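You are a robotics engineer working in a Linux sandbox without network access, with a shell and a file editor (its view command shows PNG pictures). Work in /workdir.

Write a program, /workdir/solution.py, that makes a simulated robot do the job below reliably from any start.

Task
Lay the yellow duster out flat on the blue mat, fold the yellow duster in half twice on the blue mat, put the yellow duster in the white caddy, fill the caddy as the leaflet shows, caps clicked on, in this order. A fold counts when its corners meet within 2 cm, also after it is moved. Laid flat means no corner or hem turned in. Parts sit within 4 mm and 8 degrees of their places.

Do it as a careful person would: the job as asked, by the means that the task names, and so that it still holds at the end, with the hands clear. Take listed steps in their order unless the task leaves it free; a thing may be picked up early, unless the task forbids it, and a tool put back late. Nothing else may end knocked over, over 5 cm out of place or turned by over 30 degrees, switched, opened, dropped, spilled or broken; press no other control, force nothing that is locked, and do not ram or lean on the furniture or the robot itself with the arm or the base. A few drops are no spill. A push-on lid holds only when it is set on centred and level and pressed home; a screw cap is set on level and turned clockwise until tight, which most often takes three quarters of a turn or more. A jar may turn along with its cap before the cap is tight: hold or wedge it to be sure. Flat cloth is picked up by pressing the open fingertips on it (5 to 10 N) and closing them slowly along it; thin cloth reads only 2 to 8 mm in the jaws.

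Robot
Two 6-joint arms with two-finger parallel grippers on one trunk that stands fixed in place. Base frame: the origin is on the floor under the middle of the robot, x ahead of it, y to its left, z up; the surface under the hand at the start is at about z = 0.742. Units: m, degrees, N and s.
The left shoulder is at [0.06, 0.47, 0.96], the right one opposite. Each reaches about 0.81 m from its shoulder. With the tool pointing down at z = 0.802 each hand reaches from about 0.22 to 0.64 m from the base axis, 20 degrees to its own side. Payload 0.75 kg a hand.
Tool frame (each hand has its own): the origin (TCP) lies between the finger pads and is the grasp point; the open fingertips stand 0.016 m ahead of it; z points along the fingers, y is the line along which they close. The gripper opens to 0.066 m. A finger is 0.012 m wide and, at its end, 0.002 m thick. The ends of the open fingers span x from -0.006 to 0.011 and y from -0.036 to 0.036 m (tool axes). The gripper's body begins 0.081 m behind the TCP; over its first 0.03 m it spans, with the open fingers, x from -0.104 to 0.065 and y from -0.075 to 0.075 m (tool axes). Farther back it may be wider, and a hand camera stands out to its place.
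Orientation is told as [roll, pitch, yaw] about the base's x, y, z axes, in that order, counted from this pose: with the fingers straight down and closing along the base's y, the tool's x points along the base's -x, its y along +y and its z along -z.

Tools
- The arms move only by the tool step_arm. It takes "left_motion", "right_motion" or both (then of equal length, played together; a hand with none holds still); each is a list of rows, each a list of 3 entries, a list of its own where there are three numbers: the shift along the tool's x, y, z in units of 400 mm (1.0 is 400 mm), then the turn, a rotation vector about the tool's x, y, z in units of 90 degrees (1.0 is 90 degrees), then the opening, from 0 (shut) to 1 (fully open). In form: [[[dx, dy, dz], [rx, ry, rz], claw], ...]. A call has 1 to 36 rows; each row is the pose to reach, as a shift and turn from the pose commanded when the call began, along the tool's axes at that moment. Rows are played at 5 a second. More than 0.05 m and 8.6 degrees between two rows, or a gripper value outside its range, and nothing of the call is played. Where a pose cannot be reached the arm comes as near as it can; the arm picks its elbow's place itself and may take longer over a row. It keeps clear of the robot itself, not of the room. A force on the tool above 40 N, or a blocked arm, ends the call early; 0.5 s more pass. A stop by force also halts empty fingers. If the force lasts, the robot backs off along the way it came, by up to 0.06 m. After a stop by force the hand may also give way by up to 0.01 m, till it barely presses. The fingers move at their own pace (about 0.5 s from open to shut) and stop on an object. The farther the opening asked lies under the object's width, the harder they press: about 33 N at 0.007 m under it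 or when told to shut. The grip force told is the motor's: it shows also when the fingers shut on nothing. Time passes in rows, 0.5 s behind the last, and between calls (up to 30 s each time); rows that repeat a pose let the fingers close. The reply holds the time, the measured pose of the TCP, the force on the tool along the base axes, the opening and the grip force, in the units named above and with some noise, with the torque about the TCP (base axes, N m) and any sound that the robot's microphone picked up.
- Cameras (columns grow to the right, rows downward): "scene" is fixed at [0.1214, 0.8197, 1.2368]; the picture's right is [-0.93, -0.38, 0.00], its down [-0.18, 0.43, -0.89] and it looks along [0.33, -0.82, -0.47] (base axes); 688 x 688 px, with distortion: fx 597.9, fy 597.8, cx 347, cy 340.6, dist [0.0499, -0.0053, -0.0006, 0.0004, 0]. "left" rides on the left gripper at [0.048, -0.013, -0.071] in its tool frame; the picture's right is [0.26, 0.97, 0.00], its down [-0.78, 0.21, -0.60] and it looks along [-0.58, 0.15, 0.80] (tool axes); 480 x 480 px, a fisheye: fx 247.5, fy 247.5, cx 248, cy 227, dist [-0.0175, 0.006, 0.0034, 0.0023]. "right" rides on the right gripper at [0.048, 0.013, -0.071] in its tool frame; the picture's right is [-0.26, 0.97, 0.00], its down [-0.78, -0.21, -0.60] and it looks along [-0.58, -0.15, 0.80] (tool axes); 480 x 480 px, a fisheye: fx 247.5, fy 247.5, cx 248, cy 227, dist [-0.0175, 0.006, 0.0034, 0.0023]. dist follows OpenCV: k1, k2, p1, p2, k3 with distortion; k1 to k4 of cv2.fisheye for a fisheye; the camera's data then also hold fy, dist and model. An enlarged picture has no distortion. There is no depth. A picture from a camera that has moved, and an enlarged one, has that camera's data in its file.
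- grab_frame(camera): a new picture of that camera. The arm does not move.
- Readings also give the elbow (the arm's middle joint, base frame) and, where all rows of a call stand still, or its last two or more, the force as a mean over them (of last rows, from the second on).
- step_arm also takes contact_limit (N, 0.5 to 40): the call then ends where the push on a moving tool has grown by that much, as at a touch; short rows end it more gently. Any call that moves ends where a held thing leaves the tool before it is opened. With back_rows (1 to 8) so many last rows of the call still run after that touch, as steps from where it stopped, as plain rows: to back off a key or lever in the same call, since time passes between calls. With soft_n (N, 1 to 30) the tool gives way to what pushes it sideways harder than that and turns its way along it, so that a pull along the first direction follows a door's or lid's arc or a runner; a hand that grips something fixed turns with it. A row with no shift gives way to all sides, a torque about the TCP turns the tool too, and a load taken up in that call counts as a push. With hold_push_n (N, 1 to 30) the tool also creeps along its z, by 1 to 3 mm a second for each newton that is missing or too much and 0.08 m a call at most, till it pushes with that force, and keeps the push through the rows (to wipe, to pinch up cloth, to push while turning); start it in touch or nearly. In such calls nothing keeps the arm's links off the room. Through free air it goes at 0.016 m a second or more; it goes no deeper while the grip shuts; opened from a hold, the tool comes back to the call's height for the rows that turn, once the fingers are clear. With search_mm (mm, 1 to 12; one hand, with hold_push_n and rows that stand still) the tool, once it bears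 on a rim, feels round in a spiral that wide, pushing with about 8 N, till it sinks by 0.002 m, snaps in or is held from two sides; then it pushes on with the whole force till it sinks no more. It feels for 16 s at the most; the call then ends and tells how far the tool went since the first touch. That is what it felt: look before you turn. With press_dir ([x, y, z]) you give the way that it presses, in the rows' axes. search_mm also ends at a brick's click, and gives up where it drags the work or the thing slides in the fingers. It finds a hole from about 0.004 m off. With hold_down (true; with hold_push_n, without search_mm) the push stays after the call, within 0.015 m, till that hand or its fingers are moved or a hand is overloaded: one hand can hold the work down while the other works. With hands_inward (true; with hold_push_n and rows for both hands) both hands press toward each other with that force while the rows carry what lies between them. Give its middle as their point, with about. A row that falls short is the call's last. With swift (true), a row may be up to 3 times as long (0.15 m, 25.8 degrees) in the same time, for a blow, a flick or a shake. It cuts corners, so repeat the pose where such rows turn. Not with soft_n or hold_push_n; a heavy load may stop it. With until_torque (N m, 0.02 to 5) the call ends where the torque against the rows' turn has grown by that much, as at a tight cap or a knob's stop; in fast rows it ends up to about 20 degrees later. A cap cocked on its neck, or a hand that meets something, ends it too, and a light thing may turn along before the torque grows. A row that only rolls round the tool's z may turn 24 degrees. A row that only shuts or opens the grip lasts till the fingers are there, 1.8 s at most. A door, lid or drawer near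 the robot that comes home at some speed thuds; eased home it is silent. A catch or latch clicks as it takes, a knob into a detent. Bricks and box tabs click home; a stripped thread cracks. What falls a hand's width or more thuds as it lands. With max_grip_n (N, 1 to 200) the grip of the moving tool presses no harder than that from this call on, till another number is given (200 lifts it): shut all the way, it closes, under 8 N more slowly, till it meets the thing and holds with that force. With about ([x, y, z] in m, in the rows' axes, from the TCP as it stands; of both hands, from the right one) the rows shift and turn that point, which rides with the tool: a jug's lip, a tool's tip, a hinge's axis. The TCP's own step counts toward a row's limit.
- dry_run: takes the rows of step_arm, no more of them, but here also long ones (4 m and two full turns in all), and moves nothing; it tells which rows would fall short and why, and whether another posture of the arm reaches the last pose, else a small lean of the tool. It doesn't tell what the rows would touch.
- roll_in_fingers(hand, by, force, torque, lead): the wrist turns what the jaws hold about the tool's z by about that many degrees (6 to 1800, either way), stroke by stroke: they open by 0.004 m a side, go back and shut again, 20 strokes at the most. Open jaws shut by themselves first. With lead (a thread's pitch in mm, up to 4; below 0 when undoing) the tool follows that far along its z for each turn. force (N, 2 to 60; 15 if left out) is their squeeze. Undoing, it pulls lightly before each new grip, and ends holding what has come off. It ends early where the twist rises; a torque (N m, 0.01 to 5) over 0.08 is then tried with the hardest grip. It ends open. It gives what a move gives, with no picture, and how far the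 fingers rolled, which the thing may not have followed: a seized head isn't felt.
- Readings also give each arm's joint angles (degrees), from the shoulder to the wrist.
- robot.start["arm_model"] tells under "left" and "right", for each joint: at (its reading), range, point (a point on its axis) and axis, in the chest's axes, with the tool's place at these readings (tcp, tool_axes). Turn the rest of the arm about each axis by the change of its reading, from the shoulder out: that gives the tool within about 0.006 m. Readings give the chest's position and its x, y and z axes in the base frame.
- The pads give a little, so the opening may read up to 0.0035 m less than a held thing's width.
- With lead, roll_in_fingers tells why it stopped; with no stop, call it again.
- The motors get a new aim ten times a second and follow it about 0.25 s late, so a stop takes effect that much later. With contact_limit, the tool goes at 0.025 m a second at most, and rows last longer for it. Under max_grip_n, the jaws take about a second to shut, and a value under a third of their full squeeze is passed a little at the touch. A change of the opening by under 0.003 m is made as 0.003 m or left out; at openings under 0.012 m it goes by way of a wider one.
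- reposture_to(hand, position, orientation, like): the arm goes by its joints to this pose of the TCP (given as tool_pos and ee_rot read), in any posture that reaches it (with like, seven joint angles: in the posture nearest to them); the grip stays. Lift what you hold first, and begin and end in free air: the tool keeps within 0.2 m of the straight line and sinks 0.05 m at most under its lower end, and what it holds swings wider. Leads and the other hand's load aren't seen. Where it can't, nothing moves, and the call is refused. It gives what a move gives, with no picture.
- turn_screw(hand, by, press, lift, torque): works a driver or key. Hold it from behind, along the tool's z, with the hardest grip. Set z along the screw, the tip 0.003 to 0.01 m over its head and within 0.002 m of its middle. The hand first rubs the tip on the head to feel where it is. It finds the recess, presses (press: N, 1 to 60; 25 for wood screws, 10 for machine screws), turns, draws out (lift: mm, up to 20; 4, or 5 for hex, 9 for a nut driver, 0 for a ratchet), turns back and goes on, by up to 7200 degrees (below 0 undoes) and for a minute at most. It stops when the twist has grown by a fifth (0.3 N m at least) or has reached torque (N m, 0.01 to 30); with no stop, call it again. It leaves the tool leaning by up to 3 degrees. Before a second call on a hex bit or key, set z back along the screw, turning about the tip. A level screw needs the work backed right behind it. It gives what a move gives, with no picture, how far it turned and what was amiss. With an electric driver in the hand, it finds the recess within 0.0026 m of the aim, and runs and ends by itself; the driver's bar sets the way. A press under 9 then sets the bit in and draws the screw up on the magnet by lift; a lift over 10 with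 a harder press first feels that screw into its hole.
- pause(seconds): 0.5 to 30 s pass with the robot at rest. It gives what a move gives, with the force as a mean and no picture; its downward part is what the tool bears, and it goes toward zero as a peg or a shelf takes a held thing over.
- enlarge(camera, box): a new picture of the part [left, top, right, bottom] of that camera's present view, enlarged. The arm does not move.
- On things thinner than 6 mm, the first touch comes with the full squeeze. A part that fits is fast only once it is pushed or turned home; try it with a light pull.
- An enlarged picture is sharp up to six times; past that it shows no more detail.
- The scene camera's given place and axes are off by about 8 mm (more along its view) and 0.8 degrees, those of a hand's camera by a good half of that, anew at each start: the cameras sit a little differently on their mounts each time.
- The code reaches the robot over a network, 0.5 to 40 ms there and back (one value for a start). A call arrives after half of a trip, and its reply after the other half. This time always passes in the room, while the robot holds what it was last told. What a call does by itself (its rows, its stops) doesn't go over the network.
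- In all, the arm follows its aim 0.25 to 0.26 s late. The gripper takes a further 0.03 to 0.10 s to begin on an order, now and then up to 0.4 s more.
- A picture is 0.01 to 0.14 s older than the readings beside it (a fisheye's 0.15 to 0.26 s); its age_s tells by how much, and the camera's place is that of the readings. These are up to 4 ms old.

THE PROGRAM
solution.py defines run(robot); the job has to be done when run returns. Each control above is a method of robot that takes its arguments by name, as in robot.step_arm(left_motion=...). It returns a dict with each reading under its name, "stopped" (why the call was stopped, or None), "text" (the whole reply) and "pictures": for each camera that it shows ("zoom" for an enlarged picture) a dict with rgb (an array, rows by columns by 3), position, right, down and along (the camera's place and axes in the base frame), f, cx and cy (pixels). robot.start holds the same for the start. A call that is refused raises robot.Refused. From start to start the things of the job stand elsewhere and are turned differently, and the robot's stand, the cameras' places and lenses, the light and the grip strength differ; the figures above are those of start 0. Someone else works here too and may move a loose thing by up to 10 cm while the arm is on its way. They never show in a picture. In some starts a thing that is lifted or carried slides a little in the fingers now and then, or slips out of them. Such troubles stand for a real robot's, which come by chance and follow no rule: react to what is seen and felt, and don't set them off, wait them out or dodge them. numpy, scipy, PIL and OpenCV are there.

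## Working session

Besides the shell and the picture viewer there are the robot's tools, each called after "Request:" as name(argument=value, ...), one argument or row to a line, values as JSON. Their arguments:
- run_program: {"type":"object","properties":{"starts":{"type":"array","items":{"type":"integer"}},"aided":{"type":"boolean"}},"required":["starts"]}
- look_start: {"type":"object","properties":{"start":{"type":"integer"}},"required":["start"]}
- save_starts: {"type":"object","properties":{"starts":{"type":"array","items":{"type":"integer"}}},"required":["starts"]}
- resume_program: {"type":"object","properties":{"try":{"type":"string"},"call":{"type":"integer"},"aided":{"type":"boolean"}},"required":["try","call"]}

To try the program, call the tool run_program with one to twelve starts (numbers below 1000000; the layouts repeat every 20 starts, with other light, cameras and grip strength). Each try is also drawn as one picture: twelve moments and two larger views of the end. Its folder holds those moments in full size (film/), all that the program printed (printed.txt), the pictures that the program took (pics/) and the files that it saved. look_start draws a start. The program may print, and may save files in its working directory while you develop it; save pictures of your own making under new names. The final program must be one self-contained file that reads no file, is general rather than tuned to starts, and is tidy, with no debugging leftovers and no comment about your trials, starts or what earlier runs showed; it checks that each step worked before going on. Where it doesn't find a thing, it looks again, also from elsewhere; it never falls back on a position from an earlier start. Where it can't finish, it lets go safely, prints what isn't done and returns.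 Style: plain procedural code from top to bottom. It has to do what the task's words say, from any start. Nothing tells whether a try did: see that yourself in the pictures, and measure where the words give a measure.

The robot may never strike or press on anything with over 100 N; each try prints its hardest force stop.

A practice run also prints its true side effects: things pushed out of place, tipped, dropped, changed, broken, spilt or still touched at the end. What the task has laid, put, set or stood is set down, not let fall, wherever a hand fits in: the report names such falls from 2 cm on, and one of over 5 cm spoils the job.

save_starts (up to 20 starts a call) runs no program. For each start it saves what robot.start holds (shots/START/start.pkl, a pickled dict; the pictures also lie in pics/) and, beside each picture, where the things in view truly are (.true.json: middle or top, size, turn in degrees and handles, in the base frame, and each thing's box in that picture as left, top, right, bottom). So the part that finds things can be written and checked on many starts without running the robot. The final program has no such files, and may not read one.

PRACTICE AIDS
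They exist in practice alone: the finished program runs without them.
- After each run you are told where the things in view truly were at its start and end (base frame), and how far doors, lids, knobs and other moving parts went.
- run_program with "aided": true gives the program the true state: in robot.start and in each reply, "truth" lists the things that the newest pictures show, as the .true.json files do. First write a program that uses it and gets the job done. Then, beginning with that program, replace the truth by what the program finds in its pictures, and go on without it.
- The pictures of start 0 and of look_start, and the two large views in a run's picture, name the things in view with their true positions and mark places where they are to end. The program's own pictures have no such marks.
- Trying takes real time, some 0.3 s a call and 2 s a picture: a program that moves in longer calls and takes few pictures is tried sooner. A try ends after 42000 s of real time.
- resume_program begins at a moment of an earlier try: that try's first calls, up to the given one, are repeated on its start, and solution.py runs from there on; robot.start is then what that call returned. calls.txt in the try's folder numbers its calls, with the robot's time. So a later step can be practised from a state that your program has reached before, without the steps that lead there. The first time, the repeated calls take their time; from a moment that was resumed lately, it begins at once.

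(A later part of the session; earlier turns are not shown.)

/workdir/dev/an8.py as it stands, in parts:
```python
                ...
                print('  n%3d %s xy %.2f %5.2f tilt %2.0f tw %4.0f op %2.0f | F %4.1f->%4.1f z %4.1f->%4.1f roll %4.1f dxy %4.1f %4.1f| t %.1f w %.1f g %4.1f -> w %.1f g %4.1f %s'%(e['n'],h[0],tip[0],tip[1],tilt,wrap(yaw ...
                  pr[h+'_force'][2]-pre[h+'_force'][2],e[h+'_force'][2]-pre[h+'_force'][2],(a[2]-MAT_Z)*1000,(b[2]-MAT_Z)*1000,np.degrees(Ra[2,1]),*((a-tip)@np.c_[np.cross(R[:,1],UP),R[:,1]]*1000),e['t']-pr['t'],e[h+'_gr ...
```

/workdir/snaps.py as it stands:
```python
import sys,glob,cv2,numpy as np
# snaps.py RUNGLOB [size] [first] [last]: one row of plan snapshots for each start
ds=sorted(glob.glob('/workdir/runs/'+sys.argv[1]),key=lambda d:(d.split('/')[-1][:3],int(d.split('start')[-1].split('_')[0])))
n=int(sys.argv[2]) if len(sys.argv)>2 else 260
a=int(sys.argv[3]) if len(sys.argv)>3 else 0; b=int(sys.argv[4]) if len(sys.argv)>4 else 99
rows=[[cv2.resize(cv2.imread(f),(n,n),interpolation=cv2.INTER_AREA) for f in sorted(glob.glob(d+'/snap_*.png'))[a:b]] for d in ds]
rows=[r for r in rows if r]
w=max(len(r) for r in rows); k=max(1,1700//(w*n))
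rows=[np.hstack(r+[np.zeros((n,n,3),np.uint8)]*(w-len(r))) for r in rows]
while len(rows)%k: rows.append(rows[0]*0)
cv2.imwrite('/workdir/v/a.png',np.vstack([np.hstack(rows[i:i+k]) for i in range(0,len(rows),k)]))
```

Request:
run_program(
  starts=[4,101,212,300,403,505,606,707,814,917,1019,1115],
  aided=true,
)

```text
start 4: the program ran to its end; ended at 232 s after 142 calls; force stops 0; side effects: none; picture: runs/010_start4/film.png
truly, at the start (base frame, m): yellow duster middle [0.377, 0.344, 0.763], its own corners [[0.417, 0.397, 0.741], [0.471, 0.322, 0.741], [0.352, 0.367, 0.794], [0.338, 0.429, 0.741]], 18% lying open; blue mat top [0.516, 0.01, 0.742], turned -90.0 degrees; white caddy top [0.469, -0.325, 0.745], turned -90.0 degrees; screen mist bottle middle [0.608, 0.275, 0.79], turned 16.0 degrees; swab tube middle [0.449, 0.261, 0.781], turned 13.0 degrees; lens brush middle [0.52, 0.33, 0.783], turned -29.0 degrees; air blower middle [0.712, 0.345, 0.797], turned 56.0 degrees; bottle cap middle [0.636, 0.366, 0.755], turned 69.0 degrees; tube cap middle [0.582, 0.41, 0.747], turned -145.0 degrees
truly, at the end (base frame, m): yellow duster middle [0.534, 0.004, 0.751], its own corners [[0.384, 0.002, 0.754], [0.573, 0.198, 0.77], [0.426, -0.004, 0.751], [0.608, -0.193, 0.748]], 48% lying open; blue mat top [0.516, 0.01, 0.742], turned -90.0 degrees; white caddy top [0.469, -0.325, 0.745], turned -90.0 degrees; screen mist bottle middle [0.608, 0.275, 0.79], turned 16.0 degrees; swab tube middle [0.449, 0.261, 0.781], turned 13.0 degrees; lens brush middle [0.52, 0.33, 0.783], turned -29.0 degrees; air blower middle [0.712, 0.345, 0.797], turned 56.0 degrees; bottle cap middle [0.636, 0.366, 0.755], turned 69.0 degrees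; tube cap middle [0.582, 0.41, 0.747], turned -145.0 degrees

start 101: the program ran to its end; ended at 239 s after 148 calls; force stops 0; side effects: none; picture: runs/010_start101/film.png
truly, at the start (base frame, m): yellow duster middle [0.426, 0.451, 0.761], its own corners [[0.469, 0.486, 0.741], [0.521, 0.429, 0.743], [0.393, 0.472, 0.794], [0.363, 0.538, 0.742]], 19% lying open; blue mat top [0.566, 0.11, 0.742], turned -90.0 degrees; white caddy top [0.519, -0.225, 0.745], turned -90.0 degrees; screen mist bottle middle [0.572, 0.397, 0.79], turned 58.0 degrees; swab tube middle [0.649, 0.429, 0.781], turned -156.0 degrees; lens brush middle [0.647, 0.492, 0.783], turned -173.0 degrees; air blower middle [0.758, 0.528, 0.797], turned -164.0 degrees; bottle cap middle [0.671, 0.367, 0.755], turned 152.0 degrees; tube cap middle [0.742, 0.429, 0.747], turned -61.0 degrees; white caddy middle [0.556, -0.225, 0.755], turned -90.0 degrees
truly, at the end (base frame, m): yellow duster middle [0.533, 0.109, 0.754], its own corners [[0.486, 0.116, 0.744], [0.7, 0.228, 0.758], [0.448, 0.086, 0.744], [0.429, -0.064, 0.745]], 46% lying open; blue mat top [0.566, 0.11, 0.742], turned -90.0 degrees; white caddy top [0.519, -0.225, 0.745], turned -90.0 degrees; screen mist bottle middle [0.572, 0.397, 0.79], turned 58.0 degrees; swab tube middle [0.649, 0.429, 0.781], turned -156.0 degrees; lens brush middle [0.647, 0.492, 0.783], turned -173.0 degrees; air blower middle [0.758, 0.528, 0.797], turned -164.0 degrees; bottle cap middle [0.671, 0.367, 0.755], turned 152.0 degrees; tube cap middle [0.742, 0.429, 0.747], turned -61.0 degrees; white caddy middle [0.556, -0.225, 0.755], turned -90.0 degrees

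start 212: the program ran to its end; ended at 244 s after 160 calls; force stops 0; side effects: none; picture: runs/010_start212/film.png
truly, at the start (base frame, m): yellow duster middle [0.324, 0.448, 0.757], its own corners [[0.375, 0.491, 0.741], [0.434, 0.437, 0.741], [0.258, 0.448, 0.741], [0.286, 0.546, 0.741]], 26% lying open; blue mat top [0.466, 0.11, 0.742], turned -90.0 degrees; white caddy top [0.419, -0.225, 0.745], turned -90.0 degrees; screen mist bottle middle [0.476, 0.442, 0.79], turned -44.0 degrees; swab tube middle [0.631, 0.5, 0.781], turned 171.0 degrees; lens brush middle [0.702, 0.44, 0.783], turned -3.0 degrees; air blower middle [0.565, 0.443, 0.797], turned -157.0 degrees; bottle cap middle [0.733, 0.329, 0.755], turned 178.0 degrees; tube cap middle [0.553, 0.359, 0.747], turned -178.0 degrees; white caddy middle [0.456, -0.225, 0.755], turned -90.0 degrees
truly, at the end (base frame, m): yellow duster middle [0.484, 0.055, 0.747], its own corners [[0.366, 0.039, 0.756], [0.342, 0.197, 0.743], [0.623, 0.197, 0.743], [0.612, -0.057, 0.751]], 70% lying open; blue mat top [0.466, 0.11, 0.742], turned -90.0 degrees; white caddy top [0.419, -0.225, 0.745], turned -90.0 degrees; screen mist bottle middle [0.476, 0.442, 0.79], turned -44.0 degrees; swab tube middle [0.631, 0.5, 0.781], turned 171.0 degrees; lens brush middle [0.702, 0.44, 0.783], turned -3.0 degrees; air blower middle [0.565, 0.443, 0.797], turned -157.0 degrees; bottle cap middle [0.733, 0.329, 0.755], turned 178.0 degrees; tube cap middle [0.553, 0.359, 0.747], turned -178.0 degrees; white caddy middle [0.456, -0.225, 0.755], turned -90.0 degrees

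start 300: the program ran to its end; ended at 204 s after 130 calls; force stops 0; side effects: none; picture: runs/010_start300/film.png
truly, at the start (base frame, m): yellow duster middle [0.327, 0.369, 0.758], its own corners [[0.385, 0.414, 0.741], [0.435, 0.328, 0.741], [0.224, 0.361, 0.745], [0.305, 0.459, 0.746]], 26% lying open; blue mat top [0.466, 0.01, 0.742], turned -90.0 degrees; white caddy top [0.419, -0.325, 0.745], turned -90.0 degrees; screen mist bottle middle [0.575, 0.375, 0.79], turned 123.0 degrees; swab tube middle [0.727, 0.25, 0.781], turned -96.0 degrees; lens brush middle [0.638, 0.394, 0.783], turned -24.0 degrees; air blower middle [0.509, 0.355, 0.797], turned -179.0 degrees; bottle cap middle [0.666, 0.273, 0.755], turned -170.0 degrees; tube cap middle [0.523, 0.292, 0.747], turned -34.0 degrees; white caddy middle [0.456, -0.325, 0.755], turned -90.0 degrees
truly, at the end (base frame, m): yellow duster middle [0.454, -0.001, 0.746], its own corners [[0.604, -0.155, 0.745], [0.592, 0.149, 0.762], [0.293, 0.145, 0.759], [0.3, -0.147, 0.743]], 89% lying open; blue mat top [0.466, 0.01, 0.742], turned -90.0 degrees; white caddy top [0.419, -0.325, 0.745], turned -90.0 degrees; screen mist bottle middle [0.575, 0.375, 0.79], turned 123.0 degrees; swab tube middle [0.727, 0.25, 0.781], turned -96.0 degrees; lens brush middle [0.638, 0.394, 0.783], turned -24.0 degrees; air blower middle [0.509, 0.355, 0.797], turned -179.0 degrees; bottle cap middle [0.666, 0.273, 0.755], turned -170.0 degrees; tube cap middle [0.523, 0.292, 0.747], turned -34.0 degrees; white caddy middle [0.456, -0.325, 0.755], turned -90.0 degrees

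start 403: the program ran to its end; ended at 242 s after 156 calls; force stops 0; side effects: none; picture: runs/010_start403/film.png
truly, at the start (base frame, m): yellow duster middle [0.422, 0.28, 0.762], its own corners [[0.469, 0.311, 0.741], [0.525, 0.252, 0.741], [0.406, 0.3, 0.795], [0.402, 0.372, 0.741]], 20% lying open; blue mat top [0.566, -0.04, 0.742], turned -90.0 degrees; white caddy top [0.519, -0.375, 0.745], turned -90.0 degrees; screen mist bottle middle [0.756, 0.314, 0.79], turned -126.0 degrees; swab tube middle [0.642, 0.286, 0.781], turned -137.0 degrees; lens brush middle [0.555, 0.211, 0.783], turned -132.0 degrees; air blower middle [0.572, 0.415, 0.797], turned -18.0 degrees; bottle cap middle [0.634, 0.339, 0.755], turned -23.0 degrees; tube cap middle [0.559, 0.297, 0.747], turned -67.0 degrees
truly, at the end (base frame, m): yellow duster middle [0.457, -0.409, 0.759], its own corners [[0.584, -0.314, 0.746], [0.444, -0.389, 0.747], [0.352, -0.322, 0.749], [0.484, -0.411, 0.748]], 28% lying open; blue mat top [0.566, -0.04, 0.742], turned -90.0 degrees; white caddy top [0.519, -0.375, 0.745], turned -90.0 degrees; screen mist bottle middle [0.756, 0.314, 0.79], turned -126.0 degrees; swab tube middle [0.642, 0.286, 0.781], turned -137.0 degrees; lens brush middle [0.595, 0.234, 0.75], turned -65.0 degrees; air blower middle [0.572, 0.415, 0.797], turned -18.0 degrees; bottle cap middle [0.634, 0.339, 0.755], turned -23.0 degrees; tube cap middle [0.559, 0.297, 0.747], turned -66.0 degrees; green plug middle [0.412, -0.57, 0.745], turned -90.0 degrees; white caddy middle [0.556, -0.375, 0.755], turned -90.0 degrees; orange plug middle [0.415, -0.615, 0.744], turned -90.0 degrees; green lead middle [0.546, -0.57, 0.742]; yellow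 plug middle [0.414, -0.66, 0.745], turned -90.0 degrees; orange lead middle [0.546, -0.615, 0.742]; yellow lead middle [0.546, -0.66, 0.742]

start 505: the program ran to its end; ended at 241 s after 151 calls; force stops 0; side effects: none; picture: runs/010_start505/film.png
truly, at the start (base frame, m): yellow duster middle [0.328, 0.459, 0.761], its own corners [[0.379, 0.502, 0.741], [0.421, 0.413, 0.741], [0.307, 0.471, 0.794], [0.296, 0.557, 0.741]], 21% lying open; blue mat top [0.466, 0.11, 0.742], turned -90.0 degrees; white caddy top [0.419, -0.225, 0.745], turned -90.0 degrees; screen mist bottle middle [0.716, 0.377, 0.79], turned 71.0 degrees; swab tube middle [0.51, 0.458, 0.781], turned 168.0 degrees; lens brush middle [0.666, 0.54, 0.783], turned -177.0 degrees; air blower middle [0.586, 0.384, 0.797], turned 1.0 degrees; bottle cap middle [0.57, 0.474, 0.755], turned -104.0 degrees; tube cap middle [0.454, 0.386, 0.747], turned -93.0 degrees; white caddy middle [0.456, -0.225, 0.755], turned -90.0 degrees
truly, at the end (base frame, m): yellow duster middle [0.497, 0.079, 0.746], its own corners [[0.341, -0.072, 0.746], [0.377, 0.226, 0.743], [0.585, 0.216, 0.789], [0.607, -0.063, 0.768]], 82% lying open; blue mat top [0.466, 0.11, 0.742], turned -90.0 degrees; white caddy top [0.419, -0.225, 0.745], turned -90.0 degrees; screen mist bottle middle [0.716, 0.377, 0.79], turned 71.0 degrees; swab tube middle [0.51, 0.458, 0.781], turned 168.0 degrees; lens brush middle [0.666, 0.54, 0.783], turned -177.0 degrees; air blower middle [0.586, 0.384, 0.797], turned 1.0 degrees; bottle cap middle [0.57, 0.474, 0.755], turned -104.0 degrees; tube cap middle [0.454, 0.386, 0.747], turned -93.0 degrees; white caddy middle [0.456, -0.225, 0.755], turned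 -90.0 degrees

start 606: the program ran to its end; ended at 247 s after 160 calls; force stops 0; side effects: none; picture: runs/010_start606/film.png
truly, at the start (base frame, m): yellow duster middle [0.377, 0.298, 0.763], its own corners [[0.417, 0.361, 0.741], [0.469, 0.269, 0.741], [0.351, 0.322, 0.791], [0.288, 0.343, 0.741]], 20% lying open; blue mat top [0.516, -0.04, 0.742], turned -90.0 degrees; white caddy top [0.469, -0.375, 0.745], turned -90.0 degrees; screen mist bottle middle [0.701, 0.258, 0.79], turned -175.0 degrees; swab tube middle [0.556, 0.229, 0.781], turned -33.0 degrees; lens brush middle [0.522, 0.295, 0.783], turned -158.0 degrees; air blower middle [0.624, 0.235, 0.797], turned -145.0 degrees; bottle cap middle [0.701, 0.357, 0.755], turned 58.0 degrees; tube cap middle [0.592, 0.299, 0.747], turned -160.0 degrees; white caddy middle [0.506, -0.375, 0.755], turned -90.0 degrees
truly, at the end (base frame, m): yellow duster middle [0.458, -0.394, 0.763], its own corners [[0.542, -0.344, 0.746], [0.504, -0.363, 0.746], [0.499, -0.331, 0.748], [0.541, -0.363, 0.761]], 21% lying open; blue mat top [0.516, -0.04, 0.742], turned -90.0 degrees; white caddy top [0.469, -0.375, 0.745], turned -90.0 degrees; screen mist bottle middle [0.701, 0.258, 0.79], turned -175.0 degrees; swab tube middle [0.556, 0.229, 0.781], turned -33.0 degrees; lens brush middle [0.522, 0.295, 0.783], turned -158.0 degrees; air blower middle [0.624, 0.235, 0.797], turned -145.0 degrees; bottle cap middle [0.701, 0.357, 0.755], turned 58.0 degrees; tube cap middle [0.592, 0.299, 0.747], turned -160.0 degrees; green plug middle [0.362, -0.57, 0.745], turned -90.0 degrees; white caddy middle [0.506, -0.375, 0.755], turned -90.0 degrees; orange plug middle [0.365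, -0.615, 0.744], turned -90.0 degrees; green lead middle [0.496, -0.57, 0.742]; yellow plug middle [0.364, -0.66, 0.745], turned -90.0 degrees; orange lead middle [0.496, -0.615, 0.742]; yellow lead middle [0.496, -0.66, 0.742]

start 707: the program ran to its end; ended at 189 s after 125 calls; force stops 0; side effects: none; picture: runs/010_start707/film.png
truly, at the start (base frame, m): yellow duster middle [0.335, 0.326, 0.76], its own corners [[0.4, 0.357, 0.741], [0.457, 0.299, 0.75], [0.268, 0.33, 0.741], [0.336, 0.381, 0.754]], 25% lying open; blue mat top [0.466, 0.01, 0.742], turned -90.0 degrees; white caddy top [0.419, -0.325, 0.745], turned -90.0 degrees; screen mist bottle middle [0.484, 0.277, 0.79], turned 171.0 degrees; swab tube middle [0.519, 0.389, 0.781], turned -162.0 degrees; lens brush middle [0.679, 0.234, 0.783], turned -170.0 degrees; air blower middle [0.573, 0.282, 0.797], turned -75.0 degrees; bottle cap middle [0.709, 0.373, 0.755], turned -32.0 degrees; tube cap middle [0.576, 0.376, 0.747], turned -62.0 degrees; white caddy middle [0.456, -0.325, 0.755], turned -90.0 degrees
truly, at the end (base frame, m): yellow duster middle [0.528, -0.031, 0.748], its own corners [[0.604, 0.172, 0.745], [0.364, 0.004, 0.746], [0.489, -0.216, 0.741], [0.452, -0.038, 0.744]], 57% lying open; blue mat top [0.466, 0.01, 0.742], turned -90.0 degrees; white caddy top [0.419, -0.325, 0.745], turned -90.0 degrees; screen mist bottle middle [0.484, 0.277, 0.79], turned 171.0 degrees; swab tube middle [0.519, 0.389, 0.781], turned -162.0 degrees; lens brush middle [0.679, 0.234, 0.783], turned -170.0 degrees; air blower middle [0.573, 0.282, 0.797], turned -75.0 degrees; bottle cap middle [0.709, 0.373, 0.755], turned -32.0 degrees; tube cap middle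 [0.576, 0.376, 0.747], turned -62.0 degrees; white caddy middle [0.456, -0.325, 0.755], turned -90.0 degrees

start 814: the program ran to its end; ended at 268 s after 168 calls; force stops 0; side effects: none; picture: runs/010_start814/film.png
truly, at the start (base frame, m): yellow duster middle [0.344, 0.231, 0.762], its own corners [[0.392, 0.272, 0.741], [0.441, 0.188, 0.741], [0.317, 0.243, 0.795], [0.328, 0.332, 0.741]], 21% lying open; blue mat top [0.466, -0.09, 0.742], turned -90.0 degrees; white caddy top [0.419, -0.425, 0.745], turned -90.0 degrees; screen mist bottle middle [0.552, 0.344, 0.79], turned -71.0 degrees; swab tube middle [0.777, 0.228, 0.781], turned 135.0 degrees; lens brush middle [0.6, 0.192, 0.783], turned -119.0 degrees; air blower middle [0.486, 0.246, 0.797], turned -171.0 degrees; bottle cap middle [0.696, 0.239, 0.755], turned -151.0 degrees; tube cap middle [0.609, 0.275, 0.747], turned -159.0 degrees
truly, at the end (base frame, m): yellow duster middle [0.409, -0.43, 0.76], its own corners [[0.448, -0.332, 0.747], [0.415, -0.419, 0.746], [0.507, -0.389, 0.747], [0.511, -0.416, 0.756]], 21% lying open; blue mat top [0.466, -0.09, 0.742], turned -90.0 degrees; white caddy top [0.419, -0.425, 0.745], turned -90.0 degrees; screen mist bottle middle [0.552, 0.344, 0.79], turned -71.0 degrees; swab tube middle [0.777, 0.228, 0.781], turned 135.0 degrees; lens brush middle [0.6, 0.192, 0.783], turned -119.0 degrees; air blower middle [0.486, 0.246, 0.797], turned -171.0 degrees; bottle cap middle [0.696, 0.239, 0.755], turned -151.0 degrees; tube cap middle [0.609, 0.275, 0.747], turned -159.0 degrees; white caddy middle [0.456, -0.425, 0.755], turned -90.0 degrees; green plug middle [0.312, -0.62, 0.745], turned -90.0 degrees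; orange plug middle [0.314, -0.665, 0.744], turned -90.0 degrees; green lead middle [0.446, -0.621, 0.742]; yellow plug middle [0.314, -0.71, 0.745], turned -90.0 degrees; orange lead middle [0.446, -0.665, 0.742]; yellow lead middle [0.446, -0.71, 0.742]

start 917: the program ran to its end; ended at 206 s after 133 calls; force stops 0; side effects: none; picture: runs/010_start917/film.png
truly, at the start (base frame, m): yellow duster middle [0.367, 0.277, 0.766], its own corners [[0.42, 0.317, 0.741], [0.465, 0.242, 0.741], [0.327, 0.285, 0.802], [0.314, 0.368, 0.741]], 20% lying open; blue mat top [0.516, -0.04, 0.742], turned -90.0 degrees; white caddy top [0.469, -0.375, 0.745], turned -90.0 degrees; screen mist bottle middle [0.608, 0.233, 0.79], turned -59.0 degrees; swab tube middle [0.736, 0.234, 0.781], turned -174.0 degrees; lens brush middle [0.691, 0.311, 0.783], turned 100.0 degrees; air blower middle [0.528, 0.382, 0.797], turned 180.0 degrees; bottle cap middle [0.498, 0.298, 0.755], turned -40.0 degrees; tube cap middle [0.668, 0.263, 0.747], turned 102.0 degrees; white caddy middle [0.506, -0.375, 0.755], turned -90.0 degrees
truly, at the end (base frame, m): yellow duster middle [0.465, -0.049, 0.746], its own corners [[0.623, 0.025, 0.745], [0.336, 0.017, 0.766], [0.3, 0.006, 0.746], [0.616, 0.025, 0.745]], 48% lying open; blue mat top [0.516, -0.04, 0.742], turned -90.0 degrees; white caddy top [0.469, -0.375, 0.745], turned -90.0 degrees; screen mist bottle middle [0.608, 0.233, 0.79], turned -59.0 degrees; swab tube middle [0.736, 0.234, 0.781], turned -174.0 degrees; lens brush middle [0.691, 0.311, 0.783], turned 100.0 degrees; air blower middle [0.528, 0.382, 0.797], turned 180.0 degrees; bottle cap middle [0.5, 0.296, 0.755], turned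 -45.0 degrees; tube cap middle [0.668, 0.263, 0.747], turned 102.0 degrees

start 1019: the program ran to its end; ended at 252 s after 163 calls; force stops 0; side effects: none; picture: runs/010_start1019/film.png
truly, at the start (base frame, m): yellow duster middle [0.394, 0.329, 0.758], its own corners [[0.465, 0.402, 0.741], [0.51, 0.319, 0.741], [0.327, 0.32, 0.741], [0.37, 0.417, 0.741]], 27% lying open; blue mat top [0.516, 0.01, 0.742], turned -90.0 degrees; white caddy top [0.469, -0.325, 0.745], turned -90.0 degrees; screen mist bottle middle [0.748, 0.285, 0.79], turned 86.0 degrees; swab tube middle [0.784, 0.387, 0.781], turned 178.0 degrees; lens brush middle [0.451, 0.441, 0.783], turned -15.0 degrees; air blower middle [0.543, 0.404, 0.797], turned -31.0 degrees; bottle cap middle [0.726, 0.35, 0.755], turned 53.0 degrees; tube cap middle [0.676, 0.254, 0.747], turned 93.0 degrees
truly, at the end (base frame, m): yellow duster middle [0.58, -0.049, 0.75], its own corners [[0.704, -0.13, 0.747], [0.424, -0.129, 0.749], [0.669, -0.12, 0.776], [0.66, 0.141, 0.764]], 44% lying open; blue mat top [0.516, 0.01, 0.742], turned -90.0 degrees; white caddy top [0.468, -0.327, 0.745], turned -90.0 degrees; screen mist bottle middle [0.748, 0.285, 0.79], turned 86.0 degrees; swab tube middle [0.784, 0.387, 0.781], turned 178.0 degrees; lens brush middle [0.451, 0.441, 0.783], turned -15.0 degrees; air blower middle [0.543, 0.404, 0.797], turned -31.0 degrees; bottle cap middle [0.726, 0.35, 0.755], turned 53.0 degrees; tube cap middle [0.676, 0.254, 0.747], turned 93.0 degrees

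start 1115: the program ran to its end; ended at 228 s after 149 calls; force stops 0; side effects: none; picture: runs/010_start1115/film.png
truly, at the start (base frame, m): yellow duster middle [0.335, 0.323, 0.762], its own corners [[0.384, 0.4, 0.741], [0.427, 0.294, 0.741], [0.332, 0.324, 0.807], [0.294, 0.427, 0.741]], 21% lying open; blue mat top [0.466, 0.01, 0.742], turned -90.0 degrees; white caddy top [0.419, -0.325, 0.745], turned -90.0 degrees; screen mist bottle middle [0.547, 0.268, 0.79], turned -59.0 degrees; swab tube middle [0.544, 0.331, 0.781], turned -157.0 degrees; lens brush middle [0.698, 0.268, 0.783], turned -11.0 degrees; air blower middle [0.758, 0.343, 0.797], turned -178.0 degrees; bottle cap middle [0.449, 0.411, 0.755], turned -84.0 degrees; tube cap middle [0.496, 0.32, 0.747], turned 6.0 degrees
truly, at the end (base frame, m): yellow duster middle [0.455, 0.013, 0.748], its own corners [[0.586, 0.178, 0.748], [0.312, 0.158, 0.743], [0.315, -0.132, 0.764], [0.61, -0.133, 0.748]], 86% lying open; blue mat top [0.466, 0.01, 0.742], turned -90.0 degrees; white caddy top [0.419, -0.325, 0.745], turned -90.0 degrees; screen mist bottle middle [0.547, 0.268, 0.79], turned -59.0 degrees; swab tube middle [0.544, 0.331, 0.781], turned -157.0 degrees; lens brush middle [0.698, 0.268, 0.783], turned -11.0 degrees; air blower middle [0.758, 0.343, 0.797], turned -178.0 degrees; bottle cap middle [0.449, 0.411, 0.755], turned -84.0 degrees; tube cap middle [0.496, 0.32, 0.747], turned 6.0 degrees
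```

```bash
cd /workdir; python3 snaps.py '010_*' 175 1 12; python3 -c "
import cv2; im=cv2.imread('v/a.png'); print(im.shape); h=im.shape[0]//2; cv2.imwrite('v/a1.png',im[:h]); cv2.imwrite('v/a2.png',im[h:])"; python3 dev/an8.py '010_*' > v/p.txt; grep -c FAIL v/p.txt; wc -l v/p.txt; grep -E "FAIL|start" v/p.txt | cut -c1-140; grep -h -E "FOLD. |CADDY|wall" runs/010_*/dbg.txt | cut -c1-100
```

```text
(2100, 1750, 3)
1
194 v/p.txt
010_start4
010_start101
  n 94 r xy 0.44  0.10 tilt 38 tw  -25 op 40 | F  1.2-> 4.9 z  1.1-> 2.4 roll  0.4 dxy  4.8  3.2| t 3.8 w 8.4 g 16.8 -> w 0.0 g 22.9 FAIL
010_start212
010_start300
010_start403
010_start505
010_start606
010_start707
010_start814
010_start917
010_start1019
010_start1115
[148 239s] wall 1800
[163 252s] wall 2434
[149 228s] wall 1838
[160 244s] wall 2157
[130 204s] wall 1534
[142 232s] wall 2027
[129 194s] FOLD1 True [316.0, 14.0, 318.0, 11.0, 308.0, 326.0]
[129 194s] CHECKPOINT FOLD1 129
[143 216s] FOLD2 True [93.0, 161.0, 86.0, 52.0, 135.0, 117.0]
[143 216s] CHECKPOINT FOLD2 143
[156 242s] CADDY [159.0, 114.0, 159.0, 139.0, 232.0, 46.0]
[156 242s] wall 1918
[151 241s] wall 2042
[133 202s] FOLD1 True [317.0, 15.0, 316.0, 18.0, 318.0, 314.0]
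[133 202s] CHECKPOINT FOLD1 133
[147 222s] FOLD2 True [11.0, 27.0, 37.0, 16.0, 36.0, 20.0]
[147 222s] CHECKPOINT FOLD2 147
[160 248s] CADDY [42.0, 32.0, 54.0, 24.0, 45.0, 40.0]
[160 248s] wall 2162
[125 189s] wall 1321
[141 223s] FOLD1 True [311.0, 9.0, 314.0, 18.0, 316.0, 309.0]
[141 223s] CHECKPOINT FOLD1 141
[155 245s] FOLD2 True [40.0, 172.0, 72.0, 131.0, 179.0, 139.0]
[155 245s] CHECKPOINT FOLD2 155
[168 268s] CADDY [93.0, 97.0, 29.0, 105.0, 82.0, 97.0]
[168 268s] wall 2331
[113 174s] FOLD1 True [302.0, 33.0, 318.0, 7.0, 325.0, 295.0]
[113 174s] CHECKPOINT FOLD1 113
[123 189s] FOLD2 False [289.0, 42.0, 317.0, 7.0, 324.0, 282.0]
[123 189s] CHECKPOINT FOLD2 123
[133 206s] FOLD2 False [288.0, 43.0, 317.0, 7.0, 324.0, 281.0]
[133 206s] CHECKPOINT FOLD2 133
[133 206s] wall 1664
```

View /workdir/v/a1.png

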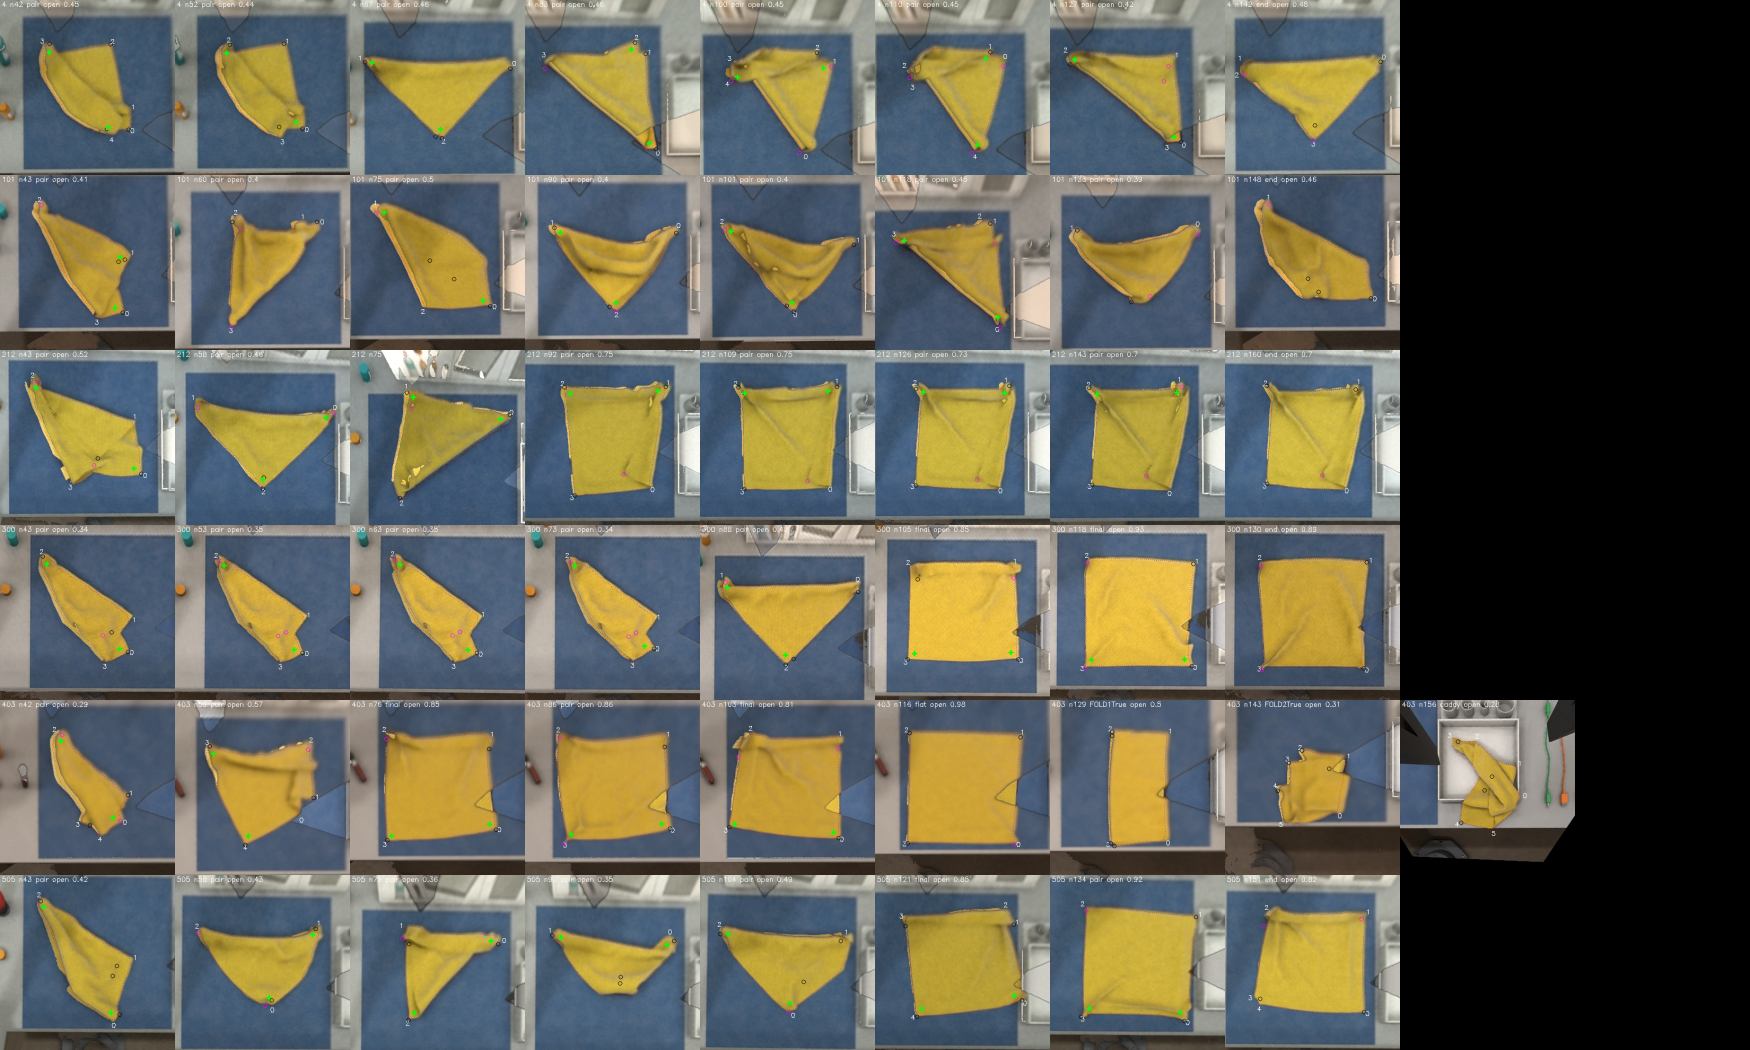

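View /workdir/v/a2.png

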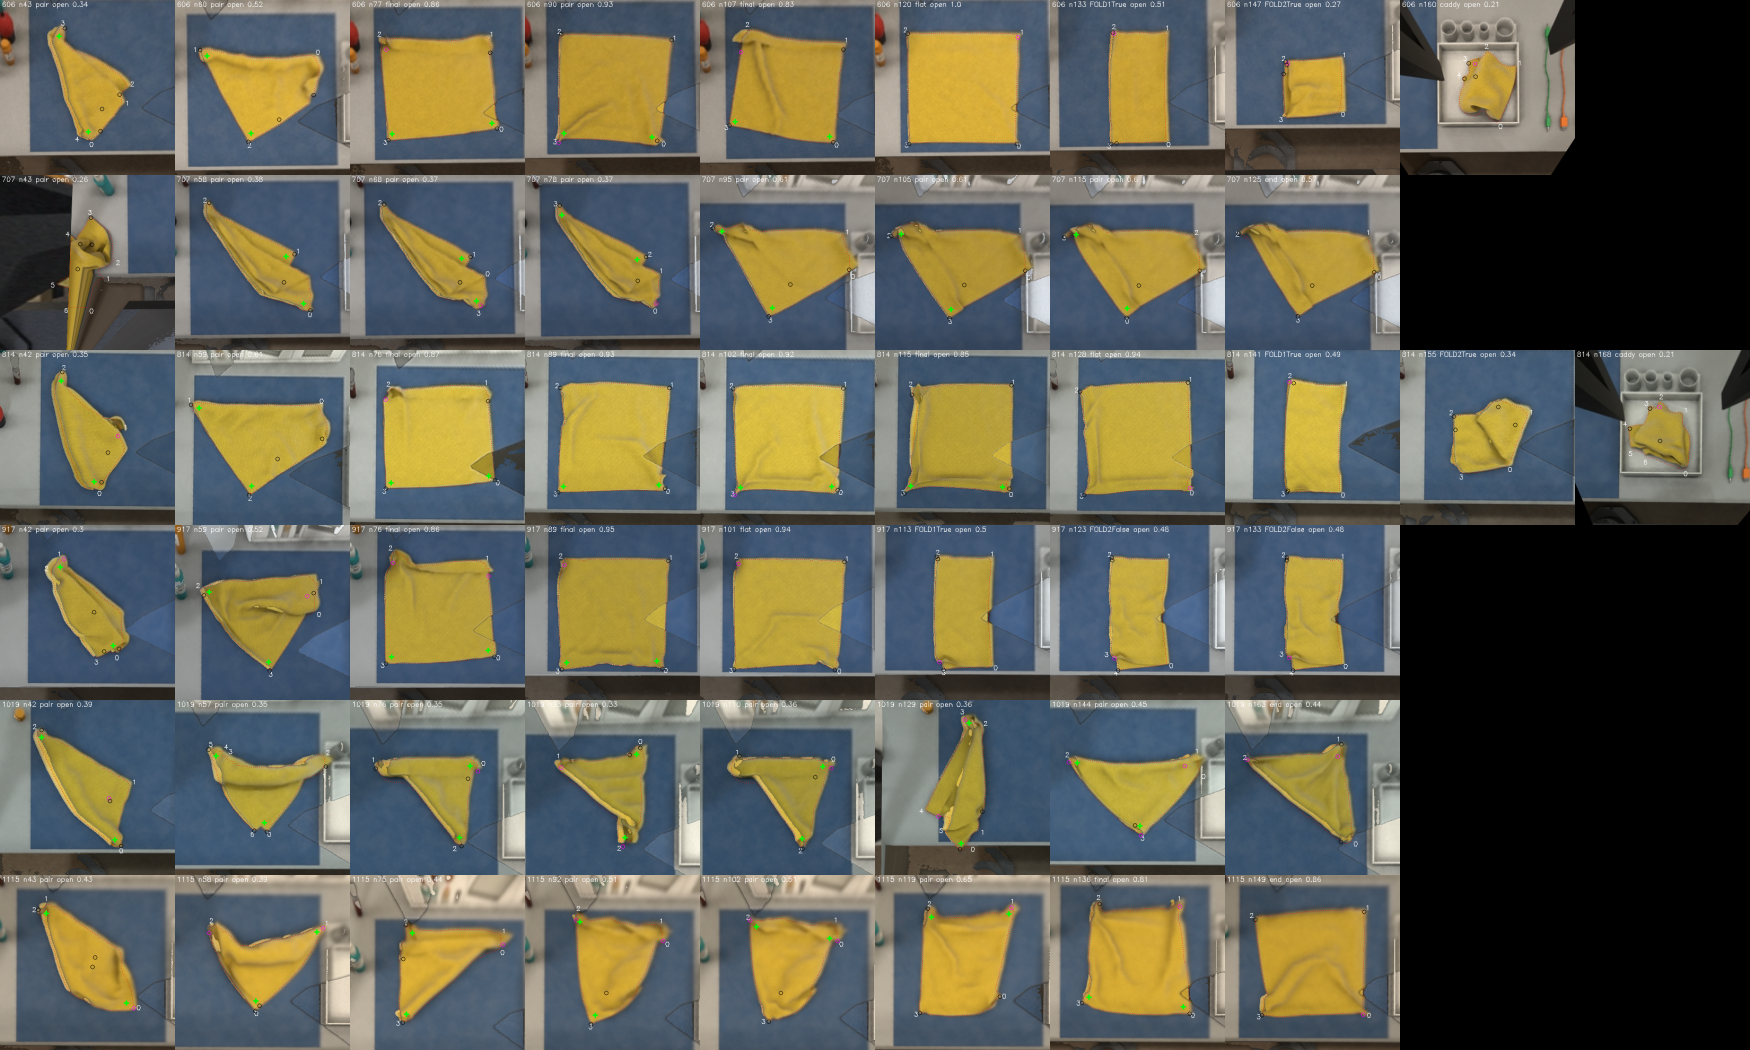

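```bash
cd /workdir; sed -i "s/'FAIL' if nx\[h+'_grip_width'\]<0.0007/'FAIL' if min(nx[h+'_grip_width'],e[h+'_grip_width'])<0.0009/" dev/an8.py; python3 dev/an8.py '010_*' > v/p.txt; grep -c FAIL v/p.txt; grep -E "FAIL|start" v/p.txt | cut -c1-122; for s in 403 606 814 917; do sed -n '/FOLD1 True/,$p' runs/010_start$s/dbg.txt | grep -v CHECK | cut -c1-190; done; python3 - <<'EOF'
import re,numpy as np
L=[l for l in open('/workdir/v/p.txt') if 'tilt' in l]
t=np.array([float(re.search(r'\| t (\S+)',l)[1]) for l in L]); print(np.histogram(t,[0,1.5,2.5,4,5,7]))
EOF
```

```text
15
010_start4
  n 46 r xy 0.41 -0.02 tilt 18 tw  -41 op 41 | F 11.8-> 9.7 z  1.6-> 1.2 roll  0.3 dxy  1.0  1.1| t 5.8 w 0.0 g  0.2 -> w 
  n104 r xy 0.64 -0.12 tilt 35 tw  -32 op 40 | F  2.9-> 4.6 z  2.0-> 1.4 roll  0.7 dxy  4.6  4.6| t 5.7 w 0.4 g  1.1 -> w 
010_start101
  n 94 r xy 0.44  0.10 tilt 38 tw  -25 op 40 | F  1.2-> 4.9 z  1.1-> 2.4 roll  0.4 dxy  4.8  3.2| t 3.8 w 8.4 g 16.8 -> w 
010_start212
010_start300
  n 47 r xy 0.36 -0.03 tilt 18 tw   16 op 39 | F  5.0-> 5.4 z -0.4->-0.5 roll -0.1 dxy  2.4 -0.2| t 5.7 w 0.0 g  1.3 -> w 
  n 57 r xy 0.36 -0.03 tilt 18 tw   18 op 38 | F  9.5-> 6.8 z -0.7->-0.4 roll -0.2 dxy  1.8 -2.0| t 3.2 w 0.0 g 25.2 -> w 
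  n 67 r xy 0.36 -0.03 tilt 18 tw   15 op 41 | F  8.1-> 4.9 z -0.7->-0.4 roll -0.1 dxy  3.7 -2.2| t 5.7 w 0.0 g  1.5 -> w 
010_start403
  n 80 r xy 0.43 -0.15 tilt 18 tw    9 op 38 | F  9.7-> 6.5 z  0.7-> 1.3 roll -0.2 dxy  2.5 -0.8| t 2.7 w 0.0 g 25.4 -> w 
010_start505
010_start606
010_start707
  n 62 l xy 0.47 -0.04 tilt 25 tw  -15 op 38 | F  6.3-> 4.4 z  1.0-> 1.1 roll  0.2 dxy  3.5  1.9| t 5.8 w 0.0 g  6.8 -> w 
  n 72 l xy 0.47 -0.05 tilt 25 tw  -20 op 38 | F  7.6-> 6.7 z  1.9-> 1.6 roll  0.5 dxy  6.0  2.2| t 2.4 w 0.0 g 18.5 -> w 
  n 99 r xy 0.39  0.01 tilt 18 tw  -65 op 41 | F  4.6-> 4.8 z -0.6->-0.7 roll  0.8 dxy  1.1  4.8| t 5.8 w 0.0 g  0.6 -> w 
  n109 r xy 0.38  0.00 tilt 18 tw  -62 op 41 | F  7.0-> 6.9 z -0.3->-0.7 roll  0.7 dxy  0.5  3.1| t 3.1 w 0.0 g 25.7 -> w 
  n119 r xy 0.39 -0.00 tilt 18 tw  -57 op 40 | F  6.9-> 6.3 z -1.3->-0.5 roll  0.5 dxy  1.6  0.5| t 5.8 w 0.0 g  1.7 -> w 
010_start814
010_start917
  n117 r xy 0.46 -0.11 tilt 30 tw   51 op 49 | F  6.6-> 5.7 z  0.5-> 0.4 roll -0.4 dxy -0.2 -4.6| t 3.4 w 0.0 g 26.2 -> w 
  n127 r xy 0.46 -0.12 tilt 30 tw   51 op 44 | F  7.8-> 6.4 z  0.4-> 0.4 roll -0.1 dxy  0.3 -1.4| t 5.8 w 0.0 g  1.9 -> w 
010_start1019
010_start1115
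  n 96 l xy 0.65  0.12 tilt 30 tw   -5 op 41 | F  5.3-> 6.9 z  0.2-> 0.1 roll  0.5 dxy  6.2  0.4| t 2.3 w 0.8 g 33.6 -> w 
[129 194s] FOLD1 True [316.0, 14.0, 318.0, 11.0, 308.0, 326.0]
[133 204s] pinched 4.6 ('l', 7.3, 0.0021, 17.3) ('r', 8.8, 0.0024, 15.8)
[134 206s] lifted ('l', 0.0021, 17.0) ('r', 0.0024, 15.9)
[134 206s] lean 40 0.025
[136 208s] hang open 0.14 top 0.928 [[0.576, -0.029, 0.743], [0.495, -0.091, 0.743], [0.523, 0.055, 0.813], [0.601, 0.025, 0.791]]
[136 208s] lean 50 0.015
[137 210s] laid 0.0 (0.0021, [1.7, 2.1, 2.4]) (0.0024, [1.2, -0.6, 1.1])
[143 216s] FOLD2 True [93.0, 161.0, 86.0, 52.0, 135.0, 117.0]
[144 218s] put stack 25
[148 228s] pinched 5.0 ('r', 6.3, 0.0028, 17.3)
[149 229s] lifted ('r', 0.0028, 16.9)
[150 234s] over open 0.18 top 1.005 [[0.447, -0.444, 0.984], [0.419, -0.421, 0.762], [0.343, -0.326, 0.748], [0.462, -0.451, 0.798]]
[156 242s] CADDY [159.0, 114.0, 159.0, 139.0, 232.0, 46.0]
[156 242s] wall 1918
[133 202s] FOLD1 True [317.0, 15.0, 316.0, 18.0, 318.0, 314.0]
[137 210s] pinched 3.6 ('l', 8.4, 0.0027, 20.2) ('r', 14.2, 0.0024, 21.4)
[138 212s] lifted ('l', 0.0027, 19.5) ('r', 0.0024, 20.5)
[138 212s] lean 30 0.016
[140 214s] hang open 0.12 top 0.939 [[0.541, 0.028, 0.784], [0.51, 0.029, 0.782], [0.471, 0.037, 0.799], [0.567, 0.019, 0.809]]
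[140 214s] lean 30 0.016
[141 216s] laid 0.0 (0.0027, [2.8, 3.8, -2.1]) (0.0024, [1.3, -3.5, -1.8])
[147 222s] FOLD2 True [11.0, 27.0, 37.0, 16.0, 36.0, 20.0]
[148 225s] put edge 90
[152 233s] pinched 3.9 ('r', 13.9, 0.0032, 20.5)
[153 234s] lifted ('r', 0.003, 19.7)
[154 239s] over open 0.11 top 0.962 [[0.566, -0.348, 0.777], [0.552, -0.363, 0.786], [0.532, -0.346, 0.784], [0.584, -0.366, 0.793]]
[160 248s] CADDY [42.0, 32.0, 54.0, 24.0, 45.0, 40.0]
[160 248s] wall 2162
[141 223s] FOLD1 True [311.0, 9.0, 314.0, 18.0, 316.0, 309.0]
[145 233s] pinched 3.6 ('l', 10.3, 0.0021, 20.2) ('r', 14.4, 0.0021, 19.5)
[146 234s] lifted ('l', 0.0021, 20.4) ('r', 0.0021, 19.7)
[146 234s] lean 40 0.024
[148 236s] hang open 0.16 top 0.932 [[0.565, 0.046, 0.794], [0.502, 0.031, 0.79], [0.459, -0.139, 0.743], [0.509, -0.089, 0.743]]
[148 236s] lean 50 0.014
[149 239s] laid 0.0 (0.0021, [4.2, 1.3, 0.4]) (0.0021, [3.0, -4.6, -1.5])
[155 245s] FOLD2 True [40.0, 172.0, 72.0, 131.0, 179.0, 139.0]
[156 247s] put closed 95
[160 256s] pinched 2.9 ('r', 14.2, 0.0092, 19.9)
[161 257s] lifted ('r', 0.0086, 18.3)
[162 261s] over open 0.12 top 1.002 [[0.491, -0.321, 0.809], [0.464, -0.364, 0.793], [0.522, -0.358, 0.808], [0.529, -0.339, 0.836]]
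[168 268s] CADDY [93.0, 97.0, 29.0, 105.0, 82.0, 97.0]
[168 268s] wall 2331
[113 174s] FOLD1 True [302.0, 33.0, 318.0, 7.0, 325.0, 295.0]
[117 184s] pinched 3.4 ('l', 11.8, 0.0022, 20.4) ('r', 6.6, 0.0, 26.2)
[117 184s] lifted ('l', 0.0022, 20.4) ('r', 0.0, 26.2)
[123 189s] FOLD2 False [289.0, 42.0, 317.0, 7.0, 324.0, 282.0]
[127 201s] pinched 5.8 ('l', 7.1, 0.0022, 19.8) ('r', 7.8, 0.0, 1.9)
[127 201s] lifted ('l', 0.0022, 19.8) ('r', 0.0, 1.9)
[133 206s] FOLD2 False [288.0, 43.0, 317.0, 7.0, 324.0, 281.0]
[133 206s] wall 1664
(array([  9,  10, 134,   6,  23]), array([0. , 1.5, 2.5, 4. , 5. , 7. ]))
```

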